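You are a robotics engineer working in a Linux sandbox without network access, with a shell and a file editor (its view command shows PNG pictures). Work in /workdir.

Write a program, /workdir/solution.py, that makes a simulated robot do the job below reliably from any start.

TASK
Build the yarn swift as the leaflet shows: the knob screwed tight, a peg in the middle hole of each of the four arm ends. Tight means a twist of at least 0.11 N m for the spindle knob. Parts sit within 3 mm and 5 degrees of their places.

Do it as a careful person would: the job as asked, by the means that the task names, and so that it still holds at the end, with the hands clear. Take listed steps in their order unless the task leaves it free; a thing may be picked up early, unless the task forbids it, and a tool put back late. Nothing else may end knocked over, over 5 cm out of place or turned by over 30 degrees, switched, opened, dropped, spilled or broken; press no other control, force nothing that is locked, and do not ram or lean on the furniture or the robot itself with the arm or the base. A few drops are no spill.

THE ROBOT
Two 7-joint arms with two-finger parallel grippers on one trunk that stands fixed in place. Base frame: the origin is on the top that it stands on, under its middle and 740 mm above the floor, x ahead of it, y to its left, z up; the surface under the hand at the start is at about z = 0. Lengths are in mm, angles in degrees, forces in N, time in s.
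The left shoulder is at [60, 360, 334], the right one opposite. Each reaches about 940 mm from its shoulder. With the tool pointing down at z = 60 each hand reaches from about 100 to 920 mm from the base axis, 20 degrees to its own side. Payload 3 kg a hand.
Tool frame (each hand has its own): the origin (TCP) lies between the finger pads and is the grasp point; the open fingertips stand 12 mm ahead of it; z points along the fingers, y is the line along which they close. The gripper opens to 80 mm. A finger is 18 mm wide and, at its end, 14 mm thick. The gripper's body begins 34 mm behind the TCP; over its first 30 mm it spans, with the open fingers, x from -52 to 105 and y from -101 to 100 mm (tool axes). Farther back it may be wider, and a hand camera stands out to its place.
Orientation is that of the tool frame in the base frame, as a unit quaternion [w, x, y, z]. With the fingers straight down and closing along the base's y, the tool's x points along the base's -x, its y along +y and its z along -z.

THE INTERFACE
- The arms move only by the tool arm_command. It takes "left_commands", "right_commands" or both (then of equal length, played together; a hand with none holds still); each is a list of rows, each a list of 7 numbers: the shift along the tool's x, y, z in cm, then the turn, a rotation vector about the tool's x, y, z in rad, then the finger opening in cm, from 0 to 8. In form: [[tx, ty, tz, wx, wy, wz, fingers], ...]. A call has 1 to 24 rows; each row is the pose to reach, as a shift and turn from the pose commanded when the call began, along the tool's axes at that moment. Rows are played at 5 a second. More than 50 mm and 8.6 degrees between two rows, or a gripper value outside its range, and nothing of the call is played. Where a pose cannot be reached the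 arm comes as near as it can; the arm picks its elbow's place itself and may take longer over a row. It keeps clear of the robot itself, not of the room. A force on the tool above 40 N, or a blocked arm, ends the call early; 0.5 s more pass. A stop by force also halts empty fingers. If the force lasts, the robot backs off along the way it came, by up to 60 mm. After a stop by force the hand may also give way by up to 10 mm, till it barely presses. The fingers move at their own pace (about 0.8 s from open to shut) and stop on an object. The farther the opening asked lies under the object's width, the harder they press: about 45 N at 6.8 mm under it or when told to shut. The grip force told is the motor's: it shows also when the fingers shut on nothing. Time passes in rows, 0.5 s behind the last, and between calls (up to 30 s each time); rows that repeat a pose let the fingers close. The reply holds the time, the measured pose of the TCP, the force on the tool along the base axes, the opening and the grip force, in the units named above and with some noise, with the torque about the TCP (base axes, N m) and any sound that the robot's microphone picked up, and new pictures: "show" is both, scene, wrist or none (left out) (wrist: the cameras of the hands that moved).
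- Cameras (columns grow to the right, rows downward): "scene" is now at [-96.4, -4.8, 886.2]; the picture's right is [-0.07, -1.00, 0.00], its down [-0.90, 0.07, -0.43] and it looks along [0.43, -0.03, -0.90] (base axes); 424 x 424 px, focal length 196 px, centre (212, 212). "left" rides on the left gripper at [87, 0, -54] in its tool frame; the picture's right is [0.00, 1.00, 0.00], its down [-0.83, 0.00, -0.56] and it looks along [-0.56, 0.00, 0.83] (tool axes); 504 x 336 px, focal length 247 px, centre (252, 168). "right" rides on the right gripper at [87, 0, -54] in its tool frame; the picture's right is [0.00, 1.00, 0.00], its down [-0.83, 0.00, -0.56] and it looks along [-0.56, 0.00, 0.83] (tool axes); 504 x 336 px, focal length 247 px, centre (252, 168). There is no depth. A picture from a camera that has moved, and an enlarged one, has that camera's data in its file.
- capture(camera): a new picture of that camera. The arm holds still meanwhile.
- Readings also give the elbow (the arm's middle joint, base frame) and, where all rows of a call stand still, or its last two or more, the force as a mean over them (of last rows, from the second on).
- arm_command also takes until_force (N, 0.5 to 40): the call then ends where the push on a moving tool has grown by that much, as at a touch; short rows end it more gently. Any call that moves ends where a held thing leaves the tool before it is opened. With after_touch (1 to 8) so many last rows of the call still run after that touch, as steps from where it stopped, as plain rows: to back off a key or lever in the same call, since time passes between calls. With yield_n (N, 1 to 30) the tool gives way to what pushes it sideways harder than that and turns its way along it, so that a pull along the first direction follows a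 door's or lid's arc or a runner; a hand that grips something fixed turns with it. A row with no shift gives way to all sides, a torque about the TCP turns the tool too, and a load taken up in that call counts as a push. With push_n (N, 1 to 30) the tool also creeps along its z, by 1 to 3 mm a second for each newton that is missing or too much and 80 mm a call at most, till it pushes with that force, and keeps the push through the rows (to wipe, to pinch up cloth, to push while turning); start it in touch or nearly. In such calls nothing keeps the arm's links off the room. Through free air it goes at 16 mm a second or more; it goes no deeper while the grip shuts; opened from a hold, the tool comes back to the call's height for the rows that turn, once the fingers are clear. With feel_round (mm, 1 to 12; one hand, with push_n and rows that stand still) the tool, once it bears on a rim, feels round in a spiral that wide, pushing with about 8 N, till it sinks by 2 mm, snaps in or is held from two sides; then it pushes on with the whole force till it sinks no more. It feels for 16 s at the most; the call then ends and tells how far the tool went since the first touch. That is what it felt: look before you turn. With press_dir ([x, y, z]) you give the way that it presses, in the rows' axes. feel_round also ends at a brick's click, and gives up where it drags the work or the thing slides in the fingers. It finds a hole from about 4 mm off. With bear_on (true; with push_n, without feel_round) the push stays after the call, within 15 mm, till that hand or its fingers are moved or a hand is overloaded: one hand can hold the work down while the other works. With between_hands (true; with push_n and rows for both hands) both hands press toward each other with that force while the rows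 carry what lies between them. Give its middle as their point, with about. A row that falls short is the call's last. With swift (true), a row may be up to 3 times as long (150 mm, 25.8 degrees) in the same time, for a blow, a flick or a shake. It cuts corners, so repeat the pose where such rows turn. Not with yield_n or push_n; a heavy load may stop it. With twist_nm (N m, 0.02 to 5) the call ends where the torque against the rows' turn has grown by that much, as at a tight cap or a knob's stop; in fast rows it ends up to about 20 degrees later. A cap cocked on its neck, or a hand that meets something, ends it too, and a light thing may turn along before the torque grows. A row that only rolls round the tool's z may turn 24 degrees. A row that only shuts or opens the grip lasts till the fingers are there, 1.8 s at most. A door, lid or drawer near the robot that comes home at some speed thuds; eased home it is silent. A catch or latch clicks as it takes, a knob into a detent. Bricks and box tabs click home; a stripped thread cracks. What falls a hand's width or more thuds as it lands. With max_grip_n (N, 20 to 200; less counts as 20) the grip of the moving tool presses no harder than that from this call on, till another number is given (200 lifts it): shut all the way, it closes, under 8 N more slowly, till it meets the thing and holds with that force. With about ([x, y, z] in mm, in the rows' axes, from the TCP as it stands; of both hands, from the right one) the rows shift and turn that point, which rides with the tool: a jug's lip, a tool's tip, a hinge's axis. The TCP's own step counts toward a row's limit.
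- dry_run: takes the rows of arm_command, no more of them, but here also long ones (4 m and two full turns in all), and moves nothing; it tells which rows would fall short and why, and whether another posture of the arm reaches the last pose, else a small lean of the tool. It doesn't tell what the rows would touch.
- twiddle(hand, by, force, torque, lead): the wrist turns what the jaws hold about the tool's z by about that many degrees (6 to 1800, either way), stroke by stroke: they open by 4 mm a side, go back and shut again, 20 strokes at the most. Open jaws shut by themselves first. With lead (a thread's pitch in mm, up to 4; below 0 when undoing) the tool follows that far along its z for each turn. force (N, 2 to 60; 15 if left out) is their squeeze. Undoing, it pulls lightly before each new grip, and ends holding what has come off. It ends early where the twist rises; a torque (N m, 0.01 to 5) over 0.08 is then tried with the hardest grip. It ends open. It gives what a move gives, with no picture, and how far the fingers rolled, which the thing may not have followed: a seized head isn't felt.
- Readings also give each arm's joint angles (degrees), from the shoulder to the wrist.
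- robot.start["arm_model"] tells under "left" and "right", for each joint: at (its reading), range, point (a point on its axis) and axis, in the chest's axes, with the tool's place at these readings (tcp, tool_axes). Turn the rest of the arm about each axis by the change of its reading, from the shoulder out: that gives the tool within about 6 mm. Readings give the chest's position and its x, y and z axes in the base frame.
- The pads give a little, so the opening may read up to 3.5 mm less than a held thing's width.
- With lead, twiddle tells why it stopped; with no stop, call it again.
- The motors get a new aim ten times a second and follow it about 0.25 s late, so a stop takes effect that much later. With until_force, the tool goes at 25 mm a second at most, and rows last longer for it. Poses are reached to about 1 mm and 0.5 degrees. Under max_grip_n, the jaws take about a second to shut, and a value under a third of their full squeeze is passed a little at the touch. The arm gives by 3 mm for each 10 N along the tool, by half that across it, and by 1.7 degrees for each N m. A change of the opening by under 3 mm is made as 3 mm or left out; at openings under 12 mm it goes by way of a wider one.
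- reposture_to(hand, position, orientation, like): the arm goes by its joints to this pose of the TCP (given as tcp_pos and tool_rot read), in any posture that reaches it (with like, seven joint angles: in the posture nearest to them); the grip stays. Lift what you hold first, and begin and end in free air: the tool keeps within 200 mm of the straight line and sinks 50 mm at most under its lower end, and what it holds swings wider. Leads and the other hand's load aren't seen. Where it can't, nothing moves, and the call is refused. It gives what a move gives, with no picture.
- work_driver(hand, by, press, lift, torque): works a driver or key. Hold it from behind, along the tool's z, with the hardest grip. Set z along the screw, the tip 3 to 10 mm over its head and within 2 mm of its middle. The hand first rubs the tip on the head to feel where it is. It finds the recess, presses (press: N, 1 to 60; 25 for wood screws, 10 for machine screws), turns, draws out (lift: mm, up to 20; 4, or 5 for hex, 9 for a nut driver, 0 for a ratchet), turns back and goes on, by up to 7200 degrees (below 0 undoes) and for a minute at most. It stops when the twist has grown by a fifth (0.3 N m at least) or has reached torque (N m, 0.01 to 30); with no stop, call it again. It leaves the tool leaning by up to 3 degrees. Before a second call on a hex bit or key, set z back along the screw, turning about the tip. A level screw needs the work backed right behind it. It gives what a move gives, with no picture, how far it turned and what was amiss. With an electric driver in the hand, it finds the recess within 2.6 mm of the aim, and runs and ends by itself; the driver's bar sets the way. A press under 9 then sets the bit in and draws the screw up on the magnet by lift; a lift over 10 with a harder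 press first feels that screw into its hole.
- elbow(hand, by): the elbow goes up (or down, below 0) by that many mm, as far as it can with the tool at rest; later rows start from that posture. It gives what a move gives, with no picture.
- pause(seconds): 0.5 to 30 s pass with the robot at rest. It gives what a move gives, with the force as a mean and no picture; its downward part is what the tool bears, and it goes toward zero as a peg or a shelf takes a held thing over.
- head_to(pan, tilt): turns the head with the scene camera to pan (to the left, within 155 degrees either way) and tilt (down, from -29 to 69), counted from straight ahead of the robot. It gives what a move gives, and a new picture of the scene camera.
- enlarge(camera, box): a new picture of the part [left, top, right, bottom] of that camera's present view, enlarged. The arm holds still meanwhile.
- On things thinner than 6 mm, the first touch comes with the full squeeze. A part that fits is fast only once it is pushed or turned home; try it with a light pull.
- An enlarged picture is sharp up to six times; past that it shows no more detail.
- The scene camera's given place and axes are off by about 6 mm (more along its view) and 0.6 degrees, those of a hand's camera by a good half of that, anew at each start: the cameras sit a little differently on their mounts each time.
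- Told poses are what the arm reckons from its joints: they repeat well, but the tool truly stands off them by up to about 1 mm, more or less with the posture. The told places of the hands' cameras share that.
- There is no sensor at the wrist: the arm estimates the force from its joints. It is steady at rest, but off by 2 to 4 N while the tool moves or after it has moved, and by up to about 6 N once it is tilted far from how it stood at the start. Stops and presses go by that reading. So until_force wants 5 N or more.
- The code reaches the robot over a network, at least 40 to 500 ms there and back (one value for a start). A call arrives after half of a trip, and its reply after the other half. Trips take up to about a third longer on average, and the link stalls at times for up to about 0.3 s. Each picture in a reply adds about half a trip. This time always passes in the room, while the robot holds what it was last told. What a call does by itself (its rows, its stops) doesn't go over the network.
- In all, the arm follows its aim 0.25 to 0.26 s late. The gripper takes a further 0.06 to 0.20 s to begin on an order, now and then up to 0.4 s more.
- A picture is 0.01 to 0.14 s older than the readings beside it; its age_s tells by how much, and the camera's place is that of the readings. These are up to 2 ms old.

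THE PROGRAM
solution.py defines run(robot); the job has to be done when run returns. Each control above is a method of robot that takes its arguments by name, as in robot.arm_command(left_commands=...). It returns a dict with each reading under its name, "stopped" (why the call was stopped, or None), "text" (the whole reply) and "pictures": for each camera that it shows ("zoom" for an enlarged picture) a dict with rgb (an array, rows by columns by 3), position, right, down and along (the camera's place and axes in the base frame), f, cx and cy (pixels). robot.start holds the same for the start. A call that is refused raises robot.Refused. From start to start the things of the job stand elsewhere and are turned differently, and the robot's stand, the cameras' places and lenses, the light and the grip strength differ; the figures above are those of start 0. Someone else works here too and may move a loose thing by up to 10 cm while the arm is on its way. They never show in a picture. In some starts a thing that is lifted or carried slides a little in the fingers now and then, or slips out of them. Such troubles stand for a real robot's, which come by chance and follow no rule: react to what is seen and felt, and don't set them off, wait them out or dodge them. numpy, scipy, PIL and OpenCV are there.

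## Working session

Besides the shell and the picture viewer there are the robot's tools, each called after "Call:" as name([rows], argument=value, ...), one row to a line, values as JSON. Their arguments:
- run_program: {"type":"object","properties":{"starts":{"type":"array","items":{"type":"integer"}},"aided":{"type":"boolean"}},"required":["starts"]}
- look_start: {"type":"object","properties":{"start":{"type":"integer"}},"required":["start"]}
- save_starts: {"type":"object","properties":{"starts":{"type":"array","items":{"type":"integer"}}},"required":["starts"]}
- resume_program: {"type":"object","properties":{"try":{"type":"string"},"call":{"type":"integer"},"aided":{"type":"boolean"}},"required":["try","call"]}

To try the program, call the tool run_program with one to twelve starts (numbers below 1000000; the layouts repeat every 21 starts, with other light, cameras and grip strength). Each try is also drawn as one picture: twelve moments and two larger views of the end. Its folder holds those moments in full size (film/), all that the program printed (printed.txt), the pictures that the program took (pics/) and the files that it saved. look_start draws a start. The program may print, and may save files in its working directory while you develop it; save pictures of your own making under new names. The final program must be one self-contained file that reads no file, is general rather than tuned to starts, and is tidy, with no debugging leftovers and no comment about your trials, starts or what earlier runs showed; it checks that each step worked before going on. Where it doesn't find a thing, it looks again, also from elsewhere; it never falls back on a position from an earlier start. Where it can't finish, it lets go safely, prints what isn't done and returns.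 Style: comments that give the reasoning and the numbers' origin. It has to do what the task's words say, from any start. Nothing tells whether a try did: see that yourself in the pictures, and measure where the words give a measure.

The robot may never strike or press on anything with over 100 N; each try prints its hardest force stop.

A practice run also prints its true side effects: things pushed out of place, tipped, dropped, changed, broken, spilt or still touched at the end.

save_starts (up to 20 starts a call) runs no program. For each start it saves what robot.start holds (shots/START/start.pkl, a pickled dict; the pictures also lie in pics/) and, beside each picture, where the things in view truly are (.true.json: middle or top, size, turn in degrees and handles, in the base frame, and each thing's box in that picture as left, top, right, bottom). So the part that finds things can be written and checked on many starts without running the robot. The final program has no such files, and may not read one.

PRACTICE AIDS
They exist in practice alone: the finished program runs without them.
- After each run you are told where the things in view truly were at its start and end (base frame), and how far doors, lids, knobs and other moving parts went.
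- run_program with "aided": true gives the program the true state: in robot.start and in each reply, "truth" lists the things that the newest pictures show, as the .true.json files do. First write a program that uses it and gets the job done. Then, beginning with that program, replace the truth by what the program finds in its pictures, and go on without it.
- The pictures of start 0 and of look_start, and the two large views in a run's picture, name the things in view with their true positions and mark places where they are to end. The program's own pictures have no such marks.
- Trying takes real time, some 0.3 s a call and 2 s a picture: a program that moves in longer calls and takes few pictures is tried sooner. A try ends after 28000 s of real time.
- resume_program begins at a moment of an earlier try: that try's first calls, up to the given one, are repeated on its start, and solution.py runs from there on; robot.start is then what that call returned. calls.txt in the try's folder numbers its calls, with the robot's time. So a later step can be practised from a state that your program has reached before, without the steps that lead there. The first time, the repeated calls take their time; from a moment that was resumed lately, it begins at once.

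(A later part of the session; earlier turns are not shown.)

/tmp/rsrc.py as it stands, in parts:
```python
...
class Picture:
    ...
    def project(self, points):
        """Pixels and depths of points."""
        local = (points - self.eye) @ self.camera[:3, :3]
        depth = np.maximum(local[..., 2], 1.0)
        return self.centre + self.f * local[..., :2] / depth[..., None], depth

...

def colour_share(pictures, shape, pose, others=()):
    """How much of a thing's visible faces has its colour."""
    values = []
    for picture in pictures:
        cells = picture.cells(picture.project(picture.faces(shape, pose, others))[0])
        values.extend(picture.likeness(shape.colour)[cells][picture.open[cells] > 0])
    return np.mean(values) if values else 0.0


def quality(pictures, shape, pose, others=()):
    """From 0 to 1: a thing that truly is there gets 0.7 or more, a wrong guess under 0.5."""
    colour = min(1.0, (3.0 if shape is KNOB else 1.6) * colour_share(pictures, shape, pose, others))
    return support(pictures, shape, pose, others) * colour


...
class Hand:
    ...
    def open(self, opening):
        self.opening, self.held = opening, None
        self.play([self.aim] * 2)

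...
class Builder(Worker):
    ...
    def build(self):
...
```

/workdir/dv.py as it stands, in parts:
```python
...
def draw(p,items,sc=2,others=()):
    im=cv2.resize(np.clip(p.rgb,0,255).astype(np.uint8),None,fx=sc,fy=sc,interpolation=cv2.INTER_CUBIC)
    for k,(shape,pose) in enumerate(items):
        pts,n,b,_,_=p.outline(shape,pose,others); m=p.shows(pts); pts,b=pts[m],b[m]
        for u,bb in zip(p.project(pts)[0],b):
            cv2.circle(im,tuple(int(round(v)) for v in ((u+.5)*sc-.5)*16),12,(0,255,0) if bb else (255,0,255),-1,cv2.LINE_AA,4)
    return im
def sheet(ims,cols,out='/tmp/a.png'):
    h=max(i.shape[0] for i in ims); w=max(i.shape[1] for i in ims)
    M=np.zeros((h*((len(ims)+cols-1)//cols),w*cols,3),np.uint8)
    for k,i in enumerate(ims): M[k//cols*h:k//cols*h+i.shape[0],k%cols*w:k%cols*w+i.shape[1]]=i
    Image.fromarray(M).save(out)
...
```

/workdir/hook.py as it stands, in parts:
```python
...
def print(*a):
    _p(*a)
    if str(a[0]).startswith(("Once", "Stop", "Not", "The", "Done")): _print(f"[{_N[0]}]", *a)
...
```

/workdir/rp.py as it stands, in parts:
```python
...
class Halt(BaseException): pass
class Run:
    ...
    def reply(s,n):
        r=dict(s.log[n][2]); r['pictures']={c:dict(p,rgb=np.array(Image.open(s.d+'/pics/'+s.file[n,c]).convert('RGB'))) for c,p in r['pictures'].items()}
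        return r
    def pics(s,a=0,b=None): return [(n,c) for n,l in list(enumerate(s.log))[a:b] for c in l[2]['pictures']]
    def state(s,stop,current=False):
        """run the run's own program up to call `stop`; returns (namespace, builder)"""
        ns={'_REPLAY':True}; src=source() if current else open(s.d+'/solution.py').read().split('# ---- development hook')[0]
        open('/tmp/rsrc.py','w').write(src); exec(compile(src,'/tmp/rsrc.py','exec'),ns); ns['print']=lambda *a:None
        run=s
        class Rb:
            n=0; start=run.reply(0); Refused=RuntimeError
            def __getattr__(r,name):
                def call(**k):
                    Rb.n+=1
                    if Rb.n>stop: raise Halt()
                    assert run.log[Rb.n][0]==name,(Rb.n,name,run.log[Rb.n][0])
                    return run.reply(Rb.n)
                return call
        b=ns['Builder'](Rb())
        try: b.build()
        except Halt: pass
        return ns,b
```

```bash
cd /workdir && cat src/d_hand.py && cat dv.py && cat hook.py
```

```text
# ---------------------------------------------------------------------------------------------
# The hands
# ---------------------------------------------------------------------------------------------

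class Hand:
    """One arm. Rows count from the commanded pose, which no reading gives, so it is kept here."""

    def __init__(self, robot, side):
        self.robot, self.side = robot, side
        self.outward = 1 if side == "left" else -1
        self.shoulder = np.add(robot.start["chest position"], robot.start["arm_model"][side]["point"][0])
        self.correction = np.eye(4)          # of the camera's told place
        self.parked, self.held = False, None
        self.note(robot.start)
        self.aim, self.opening = self.pose, 80

    def note(self, reply):
        w, x, y, z = reply[self.side + "_tool_rot"]
        self.pose = pose_of(reply[self.side + "_tcp_pos"], Rotation.from_quat([x, y, z, w]).as_matrix())
        self.force = np.array(reply[self.side + "_contact_force"])
        self.torque = np.array(reply[self.side + "_torque"])
        self.width = reply[self.side + "_grip_width"]
        self.reply = reply

    def rows(self, poses):
        moves = [inverse(self.aim) @ pose for pose in poses]
        rows = [[*move[:3, 3] / 10, *Rotation.from_matrix(move[:3, :3]).as_rotvec(), self.opening / 10]
                for move in moves]
        return {self.side + "_commands": np.array(rows).tolist()}

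    def play(self, poses, **options):
        """Run through poses. False if a touch that the options ask for ends it early."""
        self.parked = False
        for start in range(0, len(poses), 20):      # 20 rows turn by less than half a turn
            some = poses[start:start + 20]
            self.note(self.robot.arm_command(**self.rows(some), **options))
            stopped = self.reply["stopped"]
            self.aim = self.pose if stopped else some[-1]
            if self.held is not None and self.width < 0.6 * GRIPS[self.held.shape].width:
                thing, self.held = self.held, None
                thing.forget()
                raise Trouble(f"the {thing.shape.name} slipped out of the fingers")
            if stopped and not options.keys() & {"until_force", "twist_nm"}:
                raise Trouble(f"the {self.side} arm was stopped: {stopped}")
            if stopped:
                return False
        return True

    def easiest_yaw(self, position):
        """The yaw at which the last joint is in the middle of its range of -209 to 119 degrees."""
        return heading(position - self.shoulder) - 45 * self.outward

    def coordinates(self, pose):
        """Position, yaw, pitch and roll, with the yaw counted the way the wrist has to turn."""
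        yaw, pitch, roll = tool_angles(pose)
        easiest = self.easiest_yaw(pose[:3, 3])
        return np.array([*pose[:3, 3], easiest + wrap(yaw - easiest), pitch, roll])

    def wrist(self, pose):
        """Where the wrist's joint is and which way the forearm points, with the elbow up. By the
        arm model, that joint is 207 mm behind the TCP and 88 mm off its axis, the upper arm and
        the forearm are 326 and 393 mm long, and the forearm's axis is 12 degrees off its line."""
        axis, behind = pose[:3, 2], carry(pose, -207 * Z)
        forearm = unit(behind - self.shoulder - 320 * Z)
        for _ in range(3):
            wrist = behind - 88 * unit(forearm - axis * (forearm @ axis))
            reach = wrist - self.shoulder
            length = np.linalg.norm(reach)
            bend = np.degrees(np.arccos(np.clip((length ** 2 + 393 ** 2 - 326 ** 2) / (786 * length), -1, 1)))
            forearm = turn(unit(np.cross(Z, reach)), bend + 12) @ unit(reach)
        return wrist, forearm

    def strain(self, pose):
        """A cost for how near a pose is to the limits of the arm; endless beyond them."""
        if pose[2, 2] > -0.5:
            return np.inf
        wrist, forearm = self.wrist(pose)
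        hinge = np.cross(forearm, pose[:3, 2])
        roll = angle_between(hinge, np.cross(Z, wrist - self.shoulder))      # joints 5, 6 and 7
        bend = angle_between(forearm, pose[:3, 2])
        twist = abs(wrap(heading(hinge @ pose[:3, :3]) - 90 + 45 * self.outward))
        stretch = np.linalg.norm(wrist - self.shoulder)
        if twist > 150 or roll > 130 or bend < 10 or not 190 < stretch < 712:
            return np.inf
        return (3 * (twist / 125) ** 4 + (roll / 50) ** 2 + 3 * (max(0, 60 - bend) / 35) ** 4
                + 3 * ((stretch - 460) / 220) ** 4)

    def forearm(self, pose):
        """Points on the wrist and the forearm, some 70 mm thick each way."""
        wrist, forearm = self.wrist(pose)
        ball = 70 * unit(grid(*[(-1, -0.4, 0.4, 1)] * 3))
        return np.vstack([wrist - back * forearm + ball for back in (0, 60, 120)])

    def raise_elbow(self):
        """The elbow wanders off sideways over many moves, and the wrist then works near its limits."""
        side = unit(np.cross(Z, self.wrist(self.pose)[0] - self.shoulder))
        if abs(side @ (self.reply[self.side + "_elbow"] - self.shoulder)) > 110:
            self.note(self.robot.elbow(hand=self.side, by=200))

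    def path(self, start, goal, mm=40.0, degrees=8.0):
        a, b = self.coordinates(start), self.coordinates(goal)
        yaw, pitch, roll = np.abs(b - a)[3:]
        count = int(max(apart(start, goal) / mm, np.hypot(yaw + roll, pitch) / degrees)) + 1
        return [pose_of(c[:3], tool_rotation(*c[3:])) for c in np.linspace(a, b, count + 1)[1:]]

    def move(self, goal, mm=40.0, degrees=8.0, **options):
        return self.play(self.path(self.aim, goal, mm, degrees), **options)

    def glide(self, goal, mm=40.0, degrees=8.0):
        """A move through free air, after which a plain miss shows that the aim was not as kept."""
        self.move(goal, mm, degrees)
        miss = Rotation.from_matrix(self.aim[:3, :3].T @ self.pose[:3, :3]).magnitude()
        if apart(self.aim, self.pose) > 1.2 or np.degrees(miss) > 0.4:
            self.aim = self.pose

    def settle(self, goal, mm=20.0):
        """Go to a pose in free air as exactly as the joints' friction allows."""
        self.glide(goal, mm)
        for _ in range(4):
            miss = goal[:3, 3] - self.pose[:3, 3]
            if np.linalg.norm(miss * [1, 1, 0.4]) < 0.45:
                return
            self.aim = shifted(self.aim, 0.7 * (self.pose[:3, 3] - self.aim[:3, 3]))
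            self.glide(goal)
        if apart(goal, self.pose) > 2:
            raise Trouble(f"the {self.side} hand does not get to its place")

    def reaches(self, poses):
        """Whether the arm can go through some poses, one after the other."""
        legs = itertools.pairwise([self.aim] + poses)
        rows = [pose for start, goal in legs for pose in self.path(start, goal, 1000, 90)]
        return "every row is in reach" in self.robot.dry_run(**self.rows(rows[:24]))["text"]

    def open(self, opening):
        self.opening, self.held = opening, None
        self.play([self.aim] * 2)

    def reach_down(self, tool):
        """Bring the open fingers down the last 40 mm, gently enough to stop at a touch."""
        self.settle(shifted(tool, 40 * Z))
        if not self.move(tool, until_force=8) and self.pose[2, 3] > tool[2, 3] + 2.5:
            raise Trouble("the fingers met something on their way down")

    def shut_on(self, shape):
        self.opening = 0
        self.play([self.aim] * 2)
        # The pads give, so the opening may read 3.5 mm under the width.
        if not -4.5 < self.width - GRIPS[shape].width < 2:
            raise Trouble(f"the fingers did not shut on the {shape.name}")

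    def look(self):
        self.play([self.aim], show="wrist")
        return Picture(self.reply["pictures"][self.side], self.correction, self.pose, self.width)

    def zoom(self, picture, point, radius):
        """An enlargement of the picture just taken, round a point."""
        corners = point + radius * grid((-1.5, 1.5), (-1, 1), [0]) @ picture.camera[:3, :3].T
        reply = self.robot.enlarge(camera=self.side, box=picture.box_around(corners))
        return Picture(reply["pictures"]["zoom"], self.correction, self.pose, self.width)

    def points(self):
        """Points on the hand and on what it holds, in the tool frame."""
        if self.held is None:
            return hand_points(self.opening)
        load = carry(self.held.local, self.held.shape.skin[:, :3])
        return np.vstack([hand_points(round(self.width)), load])


def viewpoint(point, yaw, pitch, distance):
    """The tool pose at which the hand camera looks at a point from a distance."""
    rotation = tool_rotation(yaw, pitch)
    return pose_of(point - rotation @ (LENS + distance * turn(Y, -CAMERA_LEAN) @ Z), rotation)
import pickle,sys,time,os
import numpy as np
src=''.join(open('/workdir/src/'+f).read() for f in sorted(os.listdir('/workdir/src')) if f.endswith('.py'))
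open('/tmp/allsrc.py','w').write(src)
exec(compile(src,'/tmp/allsrc.py','exec'))
from PIL import Image
np.set_printoptions(precision=2,suppress=True,linewidth=200)
def load(s): return pickle.load(open(f'/workdir/runs/018_start{s}/data.pkl','rb'))
def toolpose(d):
    q=d['rot']; return pose_of(d['tcp'],Rotation.from_quat([q[1],q[2],q[3],q[0]]).as_matrix())
def handpic(d,corr=np.eye(4)): return Picture(d['pic'],corr,toolpose(d),d['g'])
def draw(p,items,sc=2,others=()):
    im=cv2.resize(np.clip(p.rgb,0,255).astype(np.uint8),None,fx=sc,fy=sc,interpolation=cv2.INTER_CUBIC)
    for k,(shape,pose) in enumerate(items):
        pts,n,b,_,_=p.outline(shape,pose,others); m=p.shows(pts); pts,b=pts[m],b[m]
        for u,bb in zip(p.project(pts)[0],b):
            cv2.circle(im,tuple(int(round(v)) for v in ((u+.5)*sc-.5)*16),12,(0,255,0) if bb else (255,0,255),-1,cv2.LINE_AA,4)
    return im
def sheet(ims,cols,out='/tmp/a.png'):
    h=max(i.shape[0] for i in ims); w=max(i.shape[1] for i in ims)
    M=np.zeros((h*((len(ims)+cols-1)//cols),w*cols,3),np.uint8)
    for k,i in enumerate(ims): M[k//cols*h:k//cols*h+i.shape[0],k%cols*w:k%cols*w+i.shape[1]]=i
    Image.fromarray(M).save(out)
def desc(p): return f"{p[:3,3]} yaw {heading(p[:3,0]):.2f} tilt {angle_between(p[:3,2],Z):.2f}"
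Y0={1:-70,8:30,26:-20,27:-20,49:-20,23:-20}
SH={'cross foot':FOOT,'swift arm':ARM,'nylon washer':WASHER,'swift spacer':SPACER,'spindle knob':KNOB,'yarn peg':PEG,'swift foot with spindle':BASE,'grey project board':BOARD}
def tpose(t):
    c=np.array(t['centre'],float); S=SH[t['name']]
    if S is BASE: c[2]=22
    if S is BOARD: c[2]=5.5
    if S is PEG: c[2]=65.5
    if S is KNOB: c[2]-=0.5
    up=(t['tilt']>90)
    return pose_of(c,turn(Z,t['yaw'])@turn(X,180 if up else 0))
import json
def truths(s):
    L=json.load(open(f'/workdir/shots/{s%21}/pics/000_scene.true.json'))['things']
    return [(SH[t['name']],tpose(t)) for t in L if t['name'] in SH]
def stitched(D,cast=(0,0)):
    ts=[d['pic'] for d in D if d['lab']=='tile']; f=min(t['f'] for t in ts)
    lo=np.min([-np.array([t['cx'],t['cy']])*f/t['f'] for t in ts],0); hi=np.max([(424-np.array([t['cx'],t['cy']]))*f/t['f'] for t in ts],0)
    size=tuple(int(v) for v in hi-lo); im=np.zeros((size[1],size[0],3),np.uint8)
    for t in ts:
        k=f/t['f']; o=-lo-k*np.array([t['cx'],t['cy']])+.5*k-.5
        cv2.warpAffine(t['rgb'],np.array([[k,0,o[0]],[0,k,o[1]]]),size,im,cv2.INTER_LINEAR,cv2.BORDER_TRANSPARENT)
    return Picture(dict(ts[0],rgb=im,f=f,cx=-lo[0],cy=-lo[1]))
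def filepic(path,corr=np.eye(4)):
    j=json.load(open(path+'.json')); j['rgb']=np.array(Image.open(path+'.png').convert('RGB')); return Picture(j,corr)


# ---- development hook (not part of the final program) ----
import pickle as _pk, time as _tm, traceback as _tb
np.set_printoptions(precision=1, suppress=True, linewidth=200)
_LOG = []; _N = [0]; _OUT = []
def _p(*a):
    _OUT.append(f"[{_N[0]}] " + " ".join(str(x) for x in a))
_print = print
def print(*a):
    _p(*a)
    if str(a[0]).startswith(("Once", "Stop", "Not", "The", "Done")): _print(f"[{_N[0]}]", *a)
def _d(p): return f"{p[:3,3]} yaw {heading(p[:3,0]):.1f} tilt {angle_between(p[:3,2],Z):.1f}"
class _Rec:
    def __init__(s, robot): s._r = robot; s.start = robot.start; s.Refused = robot.Refused; s._keep("start", {}, robot.start)
    def _keep(s, name, k, r):
        r = dict(r); r["pictures"] = {c: {a: b for a, b in p.items() if a != "rgb"} for c, p in (r.get("pictures") or {}).items()}
        _LOG.append((name, k, r))
    def __getattr__(s, name):
        def call(**k):
            r = getattr(s._r, name)(**k); _N[0] += 1; s._keep(name, k, r); return r
        return call
def _wrap(cls, name, after=None, before=None):
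    f = getattr(cls, name)
    def g(self, *a, **k):
        b = before(self, *a, **k) if before else None
        r = f(self, *a, **k)
        if after: after(self, r, b, *a, **k)
        return r
    setattr(cls, name, g)
_wrap(Worker, "survey", lambda s, r, b: _p("survey lost:", [t.shape.name for t in s.bench.lost()]))
_wrap(Worker, "calibrate", lambda s, r, b, *a: _p("cal", [h.correction[:3, 3] for h in s.hands], _d(s.bench.base.pose), "head", s.head_correction[:3, 3], "lost", [t.shape.name for t in s.bench.lost()]))
_wrap(Worker, "examine", lambda s, r, b, t: _p("examine", t.shape.name, _d(t.pose), "moved", t.position - b[:3, 3], "lost", [t.shape.name for t in s.bench.lost()]), lambda s, t: t.pose)
_wrap(Worker, "confirm", lambda s, r, b, h, t, tol: _p("  confirm", t.position - b[:3, 3]), lambda s, h, t, tol: t.pose)
_wrap(Worker, "plan", lambda s, r, b, t, *a, **k: _p(f"  plan {r.hand.side} cost {r.cost:.1f} open {r.opening} pick", r.hand.coordinates(t.pose @ r.grip), "place", r.hand.coordinates(r.place)))
_wrap(Worker, "grasp", lambda s, r, b, t, pl: _p("  grasped", r.width, r.reply[r.side + "_joint angles"]))
def _inhand(s, r, b, h, pic):
    d = inverse(h.held.local) @ b
    _p("  in hand", h.held.local[:3, 3] - b[:3, 3], np.degrees(cv2.Rodrigues(h.held.local[:3, :3] @ b[:3, :3].T)[0].ravel()), f"q {quality([pic], *h.held):.2f}")
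_wrap(Worker, "fit_in_hand", _inhand, lambda s, h, pic: h.held.local)
_wrap(Worker, "put_down", lambda s, r, b, h, pl: _p("  put down", b.shape.name, _d(b.pose)), lambda s, h, pl: h.held)
_wrap(Builder, "locate_swift", lambda s, r, b, pic: _p("  swift", _d(s.bench.base.pose), f"q {quality([pic], *s.bench.base, s.bench.besides(s.bench.base)):.2f} wheel {heading(s.wheel.local[:3,0]):.1f}"))
_wrap(Builder, "take_aim", lambda s, r, b, h, seat, pl: _p("  aim", (r @ h.held.local)[:3, 3] - seat.position))
def _ins(s, r, b, h, tool, entry, end):
    zs = [l[2][h.side + "_tcp_pos"][2] - tool[2, 3] for l in _LOG[b + 1:] if l[0] == "arm_command"]
    ups = [f"{a:.0f}" for a, c in zip(zs[3:], zs[4:]) if c > a + 1]
    _p(f"  inserted entry {entry:.0f} end {end:.1f} at {zs[-1]:.1f} off", (h.pose[:3, 3] - tool[:3, 3])[:2], "caught", ups, h.reply[h.side + "_joint angles"])
_wrap(Builder, "insert", _ins, lambda s, *a: _N[0])
def _sits(s, r, b, seat, pic):
    o = s.bench.besides(seat.part); pose = refine([pic], *seat.part, deviations((0.7, 0.7, 3), 2), o, reaches=(6, 4, 3, 2))
    _p("  sits", seat.shape.name, r, pose[:3, 3] - seat.position, f"tilt {angle_between(pose[:3,2], seat.part.pose[:3,2]):.1f} q {quality([pic], seat.shape, pose, o):.2f}")
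_wrap(Builder, "sits", _sits)
_wrap(Builder, "seek", lambda s, r, b, pics, seat, part: _p("  seek", seat.shape.name, None if r is None else (r[:3, 3] - seat.position, _d(r))))
_wrap(Builder, "swing", lambda s, r, b, bar, a: _p(f"  swung {bar.shape.name} {a:.1f}"))
_run = run
def run(robot):
    t = _tm.process_time()
    try: _run(_Rec(robot))
    except Exception: _print(_tb.format_exc()[-900:]); _p(_tb.format_exc())
    finally:
        _print(f"calls {_N[0]} cpu {_tm.process_time() - t:.0f}")
        if not globals().get("_REPLAY"):
            _pk.dump(_LOG, open("log.pkl", "wb")); open("trace.txt", "w").write("\n".join(_OUT) + "\n")
```

```bash
cd /workdir && cat > t21.py <<'EOF'
from dv import *
from rp import Run
import sys
def probe(run,n):
    R=Run(run)
    ns,b=R.state(n-1)
    return R,ns,b
ims=[]
for run,n in (('025_start0',196),('025_start2',302),('025_start2',368)):
    R=Run(run); print(run,R.pics(n-12,n+3))
EOF
python3 t21.py; sed -n 1,200p runs/025_start0/trace.txt | cut -c1-200 | sed -n 15,60p; echo; sed -n 1,200p runs/025_start2/trace.txt | cut -c1-200 | sed -n 25,100p
```

```text
025_start0 [(185, 'right'), (188, 'right'), (191, 'right'), (196, 'right')]
025_start2 [(292, 'right'), (297, 'right'), (302, 'right')]
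025_start2 [(358, 'left'), (361, 'left'), (368, 'left')]
[84]   in hand [ 1.  -0.2 -0.1] [-0.6  0.1 -0.2] q 0.93
[84]   swift [515.3 -20.3  22. ] yaw 89.9 tilt 0.0 q 0.76 wheel 45.0
[85]   aim [-0.1  0.   0. ]
[129]   inserted entry 111 end 8.0 at 7.7 off [-0.8 -0.7] caught [] [20.3, 51.4, 11.8, 84.6, 7.7, 76.5, 26.2]
[133]   swift [514.6 -21.1  22. ] yaw 89.9 tilt 0.0 q 0.91 wheel 45.0
[133]   sits cross foot True [-0.1  0.3  0.3] tilt 0.6 q 0.92
[137] examine spacer [ 515.1 -230.1   31. ] yaw -1.2 tilt 0.0 moved [-1.  -0.2  0. ] lost []
[138]   plan right cost 5.9 open 44 pick [ 515.1 -230.1   51.    13.8   34.     0. ] place [514.6 -21.1  73.   74.9  34.    0. ]
[140]   confirm [ 0.4 -0.1  0. ]
[143]   confirm [ 0.2 -0.1  0. ]
[144]   grasped 30.2 [3.0, 34.2, 12.9, 114.3, -6.6, 66.8, 6.7]
[148]   in hand [ 1.   0.1 -0.3] [0.  0.2 0. ] q 0.97
[148]   swift [514.9 -21.2  22. ] yaw 90.1 tilt 0.0 q 0.86 wheel 45.0
[149]   aim [-0.1 -0.   0. ]
[177]   inserted entry 89 end 17.4 at 18.0 off [0.7 0.4] caught [] [22.2, 42.1, 23.8, 96.0, -32.5, 79.5, -13.9]
[181]   swift [514.9 -20.5  22. ] yaw 89.9 tilt 0.0 q 0.85 wheel 45.0
[181]   sits spacer True [-0.1  0.3  0.2] tilt 0.6 q 0.87
[185] examine washer [ 515. -310.   15.] yaw 0.1 tilt 0.0 moved [ 0.1  0.3 -0. ] lost []
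[186]   plan right cost 1.4 open 50 pick [ 515.  -310.    27.1    0.1   32.    -0. ] place [514.9 -20.5  89.1  29.9  32.    0. ]
[188]   confirm [ 0.4 -0.1  0. ]
[191]   confirm [0. 0. 0.]
[192]   grasped 36.7 [-3.8, 33.7, 9.0, 119.5, -2.6, 58.9, 6.9]
[196] Once more: the washer cannot be made out in the fingers.
[201]   put down washer [ 460.4 -219.4   15.1] yaw 30.1 tilt 0.3
[206] examine washer [ 460.  -219.4   15. ] yaw 30.2 tilt 0.0 moved [-0.4  0.  -0.1] lost []
[207]   plan right cost 1.4 open 50 pick [ 460.  -219.4   27.1   15.2   32.    -0. ] place [514.9 -20.5  89.1  44.9  32.    0. ]
[209]   confirm [ 0.3 -0.2  0. ]
[212]   confirm [0.2 0.1 0. ]
[213]   grasped 35.8 [0.6, 31.1, 17.3, 126.2, -8.7, 56.5, 10.0]
[217] Once more: the washer cannot be made out in the fingers.
[222]   put down washer [ 489.6 -279.1   15. ] yaw 30.1 tilt 0.2
[227] examine washer [ 489.2 -279.4   15. ] yaw 30.0 tilt 0.0 moved [-0.3 -0.3  0. ] lost []
[228]   plan right cost 1.4 open 50 pick [ 489.2 -279.4   27.1   15.    32.    -0. ] place [514.9 -20.5  89.1  44.9  32.    0. ]
[230]   confirm [ 0.2 -0.1  0. ]
[235]   confirm [0.1 0.1 0. ]
[236]   grasped 35.8 [-3.7, 32.0, 14.6, 123.6, -11.4, 57.9, 4.8]
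[240] Once more: the washer cannot be made out in the fingers.
[245]   put down washer [ 489.9 -279.2   15.1] yaw 30.2 tilt 0.3
[250] examine washer [ 489.8 -278.6   15. ] yaw 30.2 tilt 0.0 moved [-0.1  0.6 -0.1] lost []
[251]   plan right cost 1.4 open 50 pick [ 489.8 -278.6   27.1   15.2   32.    -0. ] place [514.9 -20.5  89.1  44.9  32.    0. ]
[253]   confirm [ 0.3 -0.1  0. ]
[257]   confirm [0.1 0.4 0. ]
[258]   grasped 35.8 [-6.1, 32.8, 16.9, 123.1, -13.2, 58.6, 6.0]
[262] Once more: the washer cannot be made out in the fingers.
[267]   put down washer [ 460.6 -220.3   15.1] yaw 30.2 tilt 0.2
[272] examine washer [ 460.2 -220.9   15. ] yaw 30.2 tilt 0.0 moved [-0.3 -0.6 -0.1] lost []

[158] examine washer [ 515.1 -309.7   15. ] yaw 0.0 tilt 0.0 moved [0.2 0.5 0. ] lost []
[159]   plan right cost 1.4 open 50 pick [ 515.1 -309.7   27.1   45.    32.    -0. ] place [514.8 -18.7  89.1  75.   32.    0. ]
[161]   confirm [ 0.1 -0.3 -0. ]
[167]   confirm [0.  0.1 0. ]
[168]   grasped 36.0 [0.5, 32.5, 10.8, 122.4, -27.5, 57.1, -12.6]
[172]   in hand [ 0.4 -0.7 -0.2] [-0.3 -0.2 -0.2] q 0.64
[172]   swift [514.8 -18.8  22. ] yaw 90.1 tilt 0.0 q 0.87 wheel 45.0
[173]   aim [-0.1 -0.   0. ]
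[194]   inserted entry 49 end 1.2 at 0.4 off [-0.   0.2] caught [] [22.4, 40.9, 23.2, 98.0, -32.1, 76.3, -14.5]
[198]   swift [514.8 -18.8  22. ] yaw 90.0 tilt 0.0 q 0.90 wheel 45.0
[198]   sits washer True [-0.1  0.5 -0.4] tilt 0.5 q 0.94
[202] examine arm [ 600.9 -375.    20. ] yaw 83.3 tilt 0.0 moved [-0.5 -0.6 -0. ] lost []
[203]   plan right cost 2.2 open 40 pick [ 604.6 -343.2   29.    83.3   34.     0. ] place [492.2   3.9  99.  135.   34.   -0. ]
[205]   confirm [ 0.2  0.1 -0. ]
[209]   confirm [-0.1 -0.  -0. ]
[210]   grasped 27.8 [1.4, 36.5, 8.1, 115.5, -51.2, 51.7, -34.1]
[214]   in hand [ 0.1  0.2 -0.2] [-0.1  0.   0. ] q 0.98
[214]   swift [515.1 -18.8  22. ] yaw 90.0 tilt 0.0 q 0.87 wheel 45.0
[215]   aim [-0.1  0.   0. ]
[235]   inserted entry 41 end 0.0 at -0.2 off [-0.3  0.3] caught [] [22.7, 30.2, 26.6, 118.2, -62.3, 56.5, -42.3]
[239]   swift [514.6 -18.8  22. ] yaw 90.0 tilt 0.0 q 0.88 wheel 45.2
[239]   sits arm True [-0.2  0.1  0.3] tilt 0.1 q 0.97
[245] examine arm [619.9 217.2  20. ] yaw 90.0 tilt 180.0 moved [-1.2 -0.2  3.9] lost []
[246]   plan left cost 6.4 open 40 pick [619.9 185.2  26.7 -90.    5.   -0. ] place [ 492.   -41.5   96.7 -134.9    5.    -0. ]
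[248]   confirm [-0.  -0.5  0. ]
[252]   confirm [ 0.2 -0.2  0. ]
[253]   grasped 27.7 [4.6, 37.6, 12.8, 115.1, -25.1, 31.8, -53.6]
[257]   in hand [ 0.4 -0.6 -0.2] [ 0.1 -0.1  0.2] q 1.00
[257]   swift [514.6 -18.   22. ] yaw 90.0 tilt 0.0 q 0.97 wheel 45.2
[258]   aim [-0.  0.  0.]
[274]   inserted entry 41 end 0.0 at 0.4 off [ 0.1 -0.8] caught [] [16.8, 30.9, 27.1, 117.4, -31.8, 38.0, -68.8]
[278]   swift [514.9 -18.8  22. ] yaw 90.0 tilt 0.0 q 0.92 wheel 45.1
[278]   sits arm True [-0.4 -0.1  0.7] tilt 0.1 q 0.98
[283] examine washer [293.3 238.8   4. ] yaw 0.1 tilt 0.0 moved [-2.1 -1.4  3.3] lost []
[288]   plan right cost 4.6 open 50 pick [293.3 238.8  15.2  15.1  16.   -0. ] place [514.9 -18.8 114.2  45.   16.    0. ]
[292]   confirm [ 0.3 -0.2 -0. ]
[297]   confirm [0.1 0.1 0. ]
[298]   grasped 36.6 [39.3, 54.0, 30.9, 93.5, -17.2, 49.9, 58.7]
[302] Once more: the washer cannot be made out in the fingers.
[308]   put down washer [520.8 190.9  14.9] yaw 149.9 tilt 0.1
[315] examine washer [520.6 191.6  15. ] yaw 150.0 tilt 0.0 moved [-0.2  0.6  0.1] lost ['peg']
[316]   plan left cost 2.2 open 50 pick [520.6 191.6  27.1  45.   32.    0. ] place [ 514.9  -18.8  115.1 -105.    32.    -0. ]
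[319]   confirm [0.4 0.  0. ]
[322]   confirm [-0.4  0.1  0. ]
[323]   grasped 36.6 [-12.7, 35.2, 25.1, 124.3, 17.0, 43.4, 41.2]
[328]   in hand [ 0.4 -0.8 -0.3] [ 0.2 -0.3  0.2] q 0.74
[328]   swift [514.8 -18.6  22. ] yaw 90.3 tilt 0.0 q 0.87 wheel 44.8
[329]   aim [-0.  -0.1  0. ]
[342]   inserted entry 23 end 2.2 at 2.7 off [ 0.3 -0.1] caught [] [14.2, 41.4, 39.2, 100.8, -52.6, 77.4, -27.4]
[346]   swift [514.7 -18.6  22. ] yaw 90.0 tilt 0.0 q 0.93 wheel 45.2
[346]   sits washer True [0.3 0.1 0.3] tilt 0.4 q 1.00
[352] survey lost: []
[358] examine knob [473.8 273.8  21.5] yaw 22.8 tilt 0.0 moved [ 0.1 -0.3 -0. ] lost []
[359]   plan left cost 6.6 open 45 pick [473.8 273.8  30.5 -13.2  34.    0. ] place [514.7 -18.6 135.4 -96.   34.    0. ]
[361]   confirm [ 0.1 -0.2  0. ]
[368] Once more: the knob has moved.
[371]   swift [514.6 -18.8  22. ] yaw 90.0 tilt 0.0 q 0.91 wheel 45.2
[373]   seek knob None
[379] survey lost: []
[385] examine knob [473.3 273.8  21.5] yaw 23.0 tilt 0.0 moved [-0.1  1.1  0.3] lost []
[386]   plan left cost 6.6 open 45 pick [473.3 273.8  30.5 -13.   34.    0. ] place [514.6 -18.8 135.4 -96.   34.    0. ]
[388]   confirm [ 0.7 -0.3  0. ]
[391] Once more: the knob has moved.
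[394]   swift [514.9 -18.6  22. ] yaw 90.0 tilt 0.0 q 0.92 wheel 45.2
[396]   seek knob None
[402] survey lost: []
[408] examine knob [473.6 273.6  21.5] yaw 22.5 tilt 0.0 moved [0.3 1.  0.1] lost []
[409]   plan left cost 6.6 open 45 pick [473.6 273.6  30.5 -13.5  34.    0. ] place [514.9 -18.6 135.4 -96.   34.    0. ]
[412]   confirm [ 0.6 -0.   0. ]
[419] Once more: the knob has moved.
[422]   swift [514.8 -18.8  22. ] yaw 90.0 tilt 0.0 q 0.91 wheel 45.1
[424]   seek knob None
[430] survey lost: []
[436] examine knob [473.5 273.7  21.5] yaw 23.4 tilt 0.0 moved [-0.2  1.   0.5] lost []
[437]   plan left cost 6.6 open 45 pick [473.5 273.7  30.5 -12.6  34.   -0. ] place [514.8 -18.8 135.4 -96.   34.   -0. ]
[439]   confirm [ 0.4 -0.1  0. ]
```

```bash
cd /workdir && cat > t21.py <<'EOF'
from dv import *
from rp import Run
import sys
def grab(run,n,fn):
    """replay up to call n, and catch the arguments of the last quality() call"""
    R=Run(run); got=[]
    import rp
    ns={'_REPLAY':True}; src=open(R.d+'/solution.py').read().split('# ---- development hook')[0]
    exec(compile(src,'/tmp/rsrc.py','exec'),ns); ns['print']=lambda *a:None
    q=ns['quality']
    class Rb:
        n=0; start=R.reply(0); Refused=RuntimeError
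        def __getattr__(r,name):
            def call(**k):
                Rb.n+=1
                if Rb.n>max(n): raise rp.Halt()
                return R.reply(Rb.n)
            return call
    out={}
    def q2(p,s,pose,others=()):
        if Rb.n in n: out[Rb.n]=(p[0],s,pose,others)
        return q(p,s,pose,others)
    ns['quality']=q2
    b=ns['Builder'](Rb())
    try: b.build()
    except rp.Halt: pass
    return ns,out
ims=[]
for run,n in (('025_start0',(191,196)),('025_start2',(302,328,361,368))):
    ns,out=grab(run,n,None)
    for k,(p,s,pose,o) in out.items():
        print(run,k,'sup',round(ns['support']([p],s,pose,o),2),'col',round(ns['colour_share']([p],s,pose,o),2))
        im=draw(p,[(s,pose)],2,o); u=p.project(pose[:3,3])[0]*2
        x=int(np.clip(u[0]-250,0,1008-500)); y=int(np.clip(u[1]-200,0,672-400))
        ims.append(im[y:y+400,x:x+500])
sheet(ims,3)
EOF
time python3 t21.py
```

```text
025_start0 191 sup 0.92 col 0.58
025_start0 196 sup 0.97 col 0.26
025_start2 302 sup 0.99 col 0.16
025_start2 328 sup 0.8 col 0.6
025_start2 361 sup 0.88 col 0.47
025_start2 368 sup 0.84 col 0.13
real	1m41.309s
user	1m47.504s
sys	0m1.032s
```

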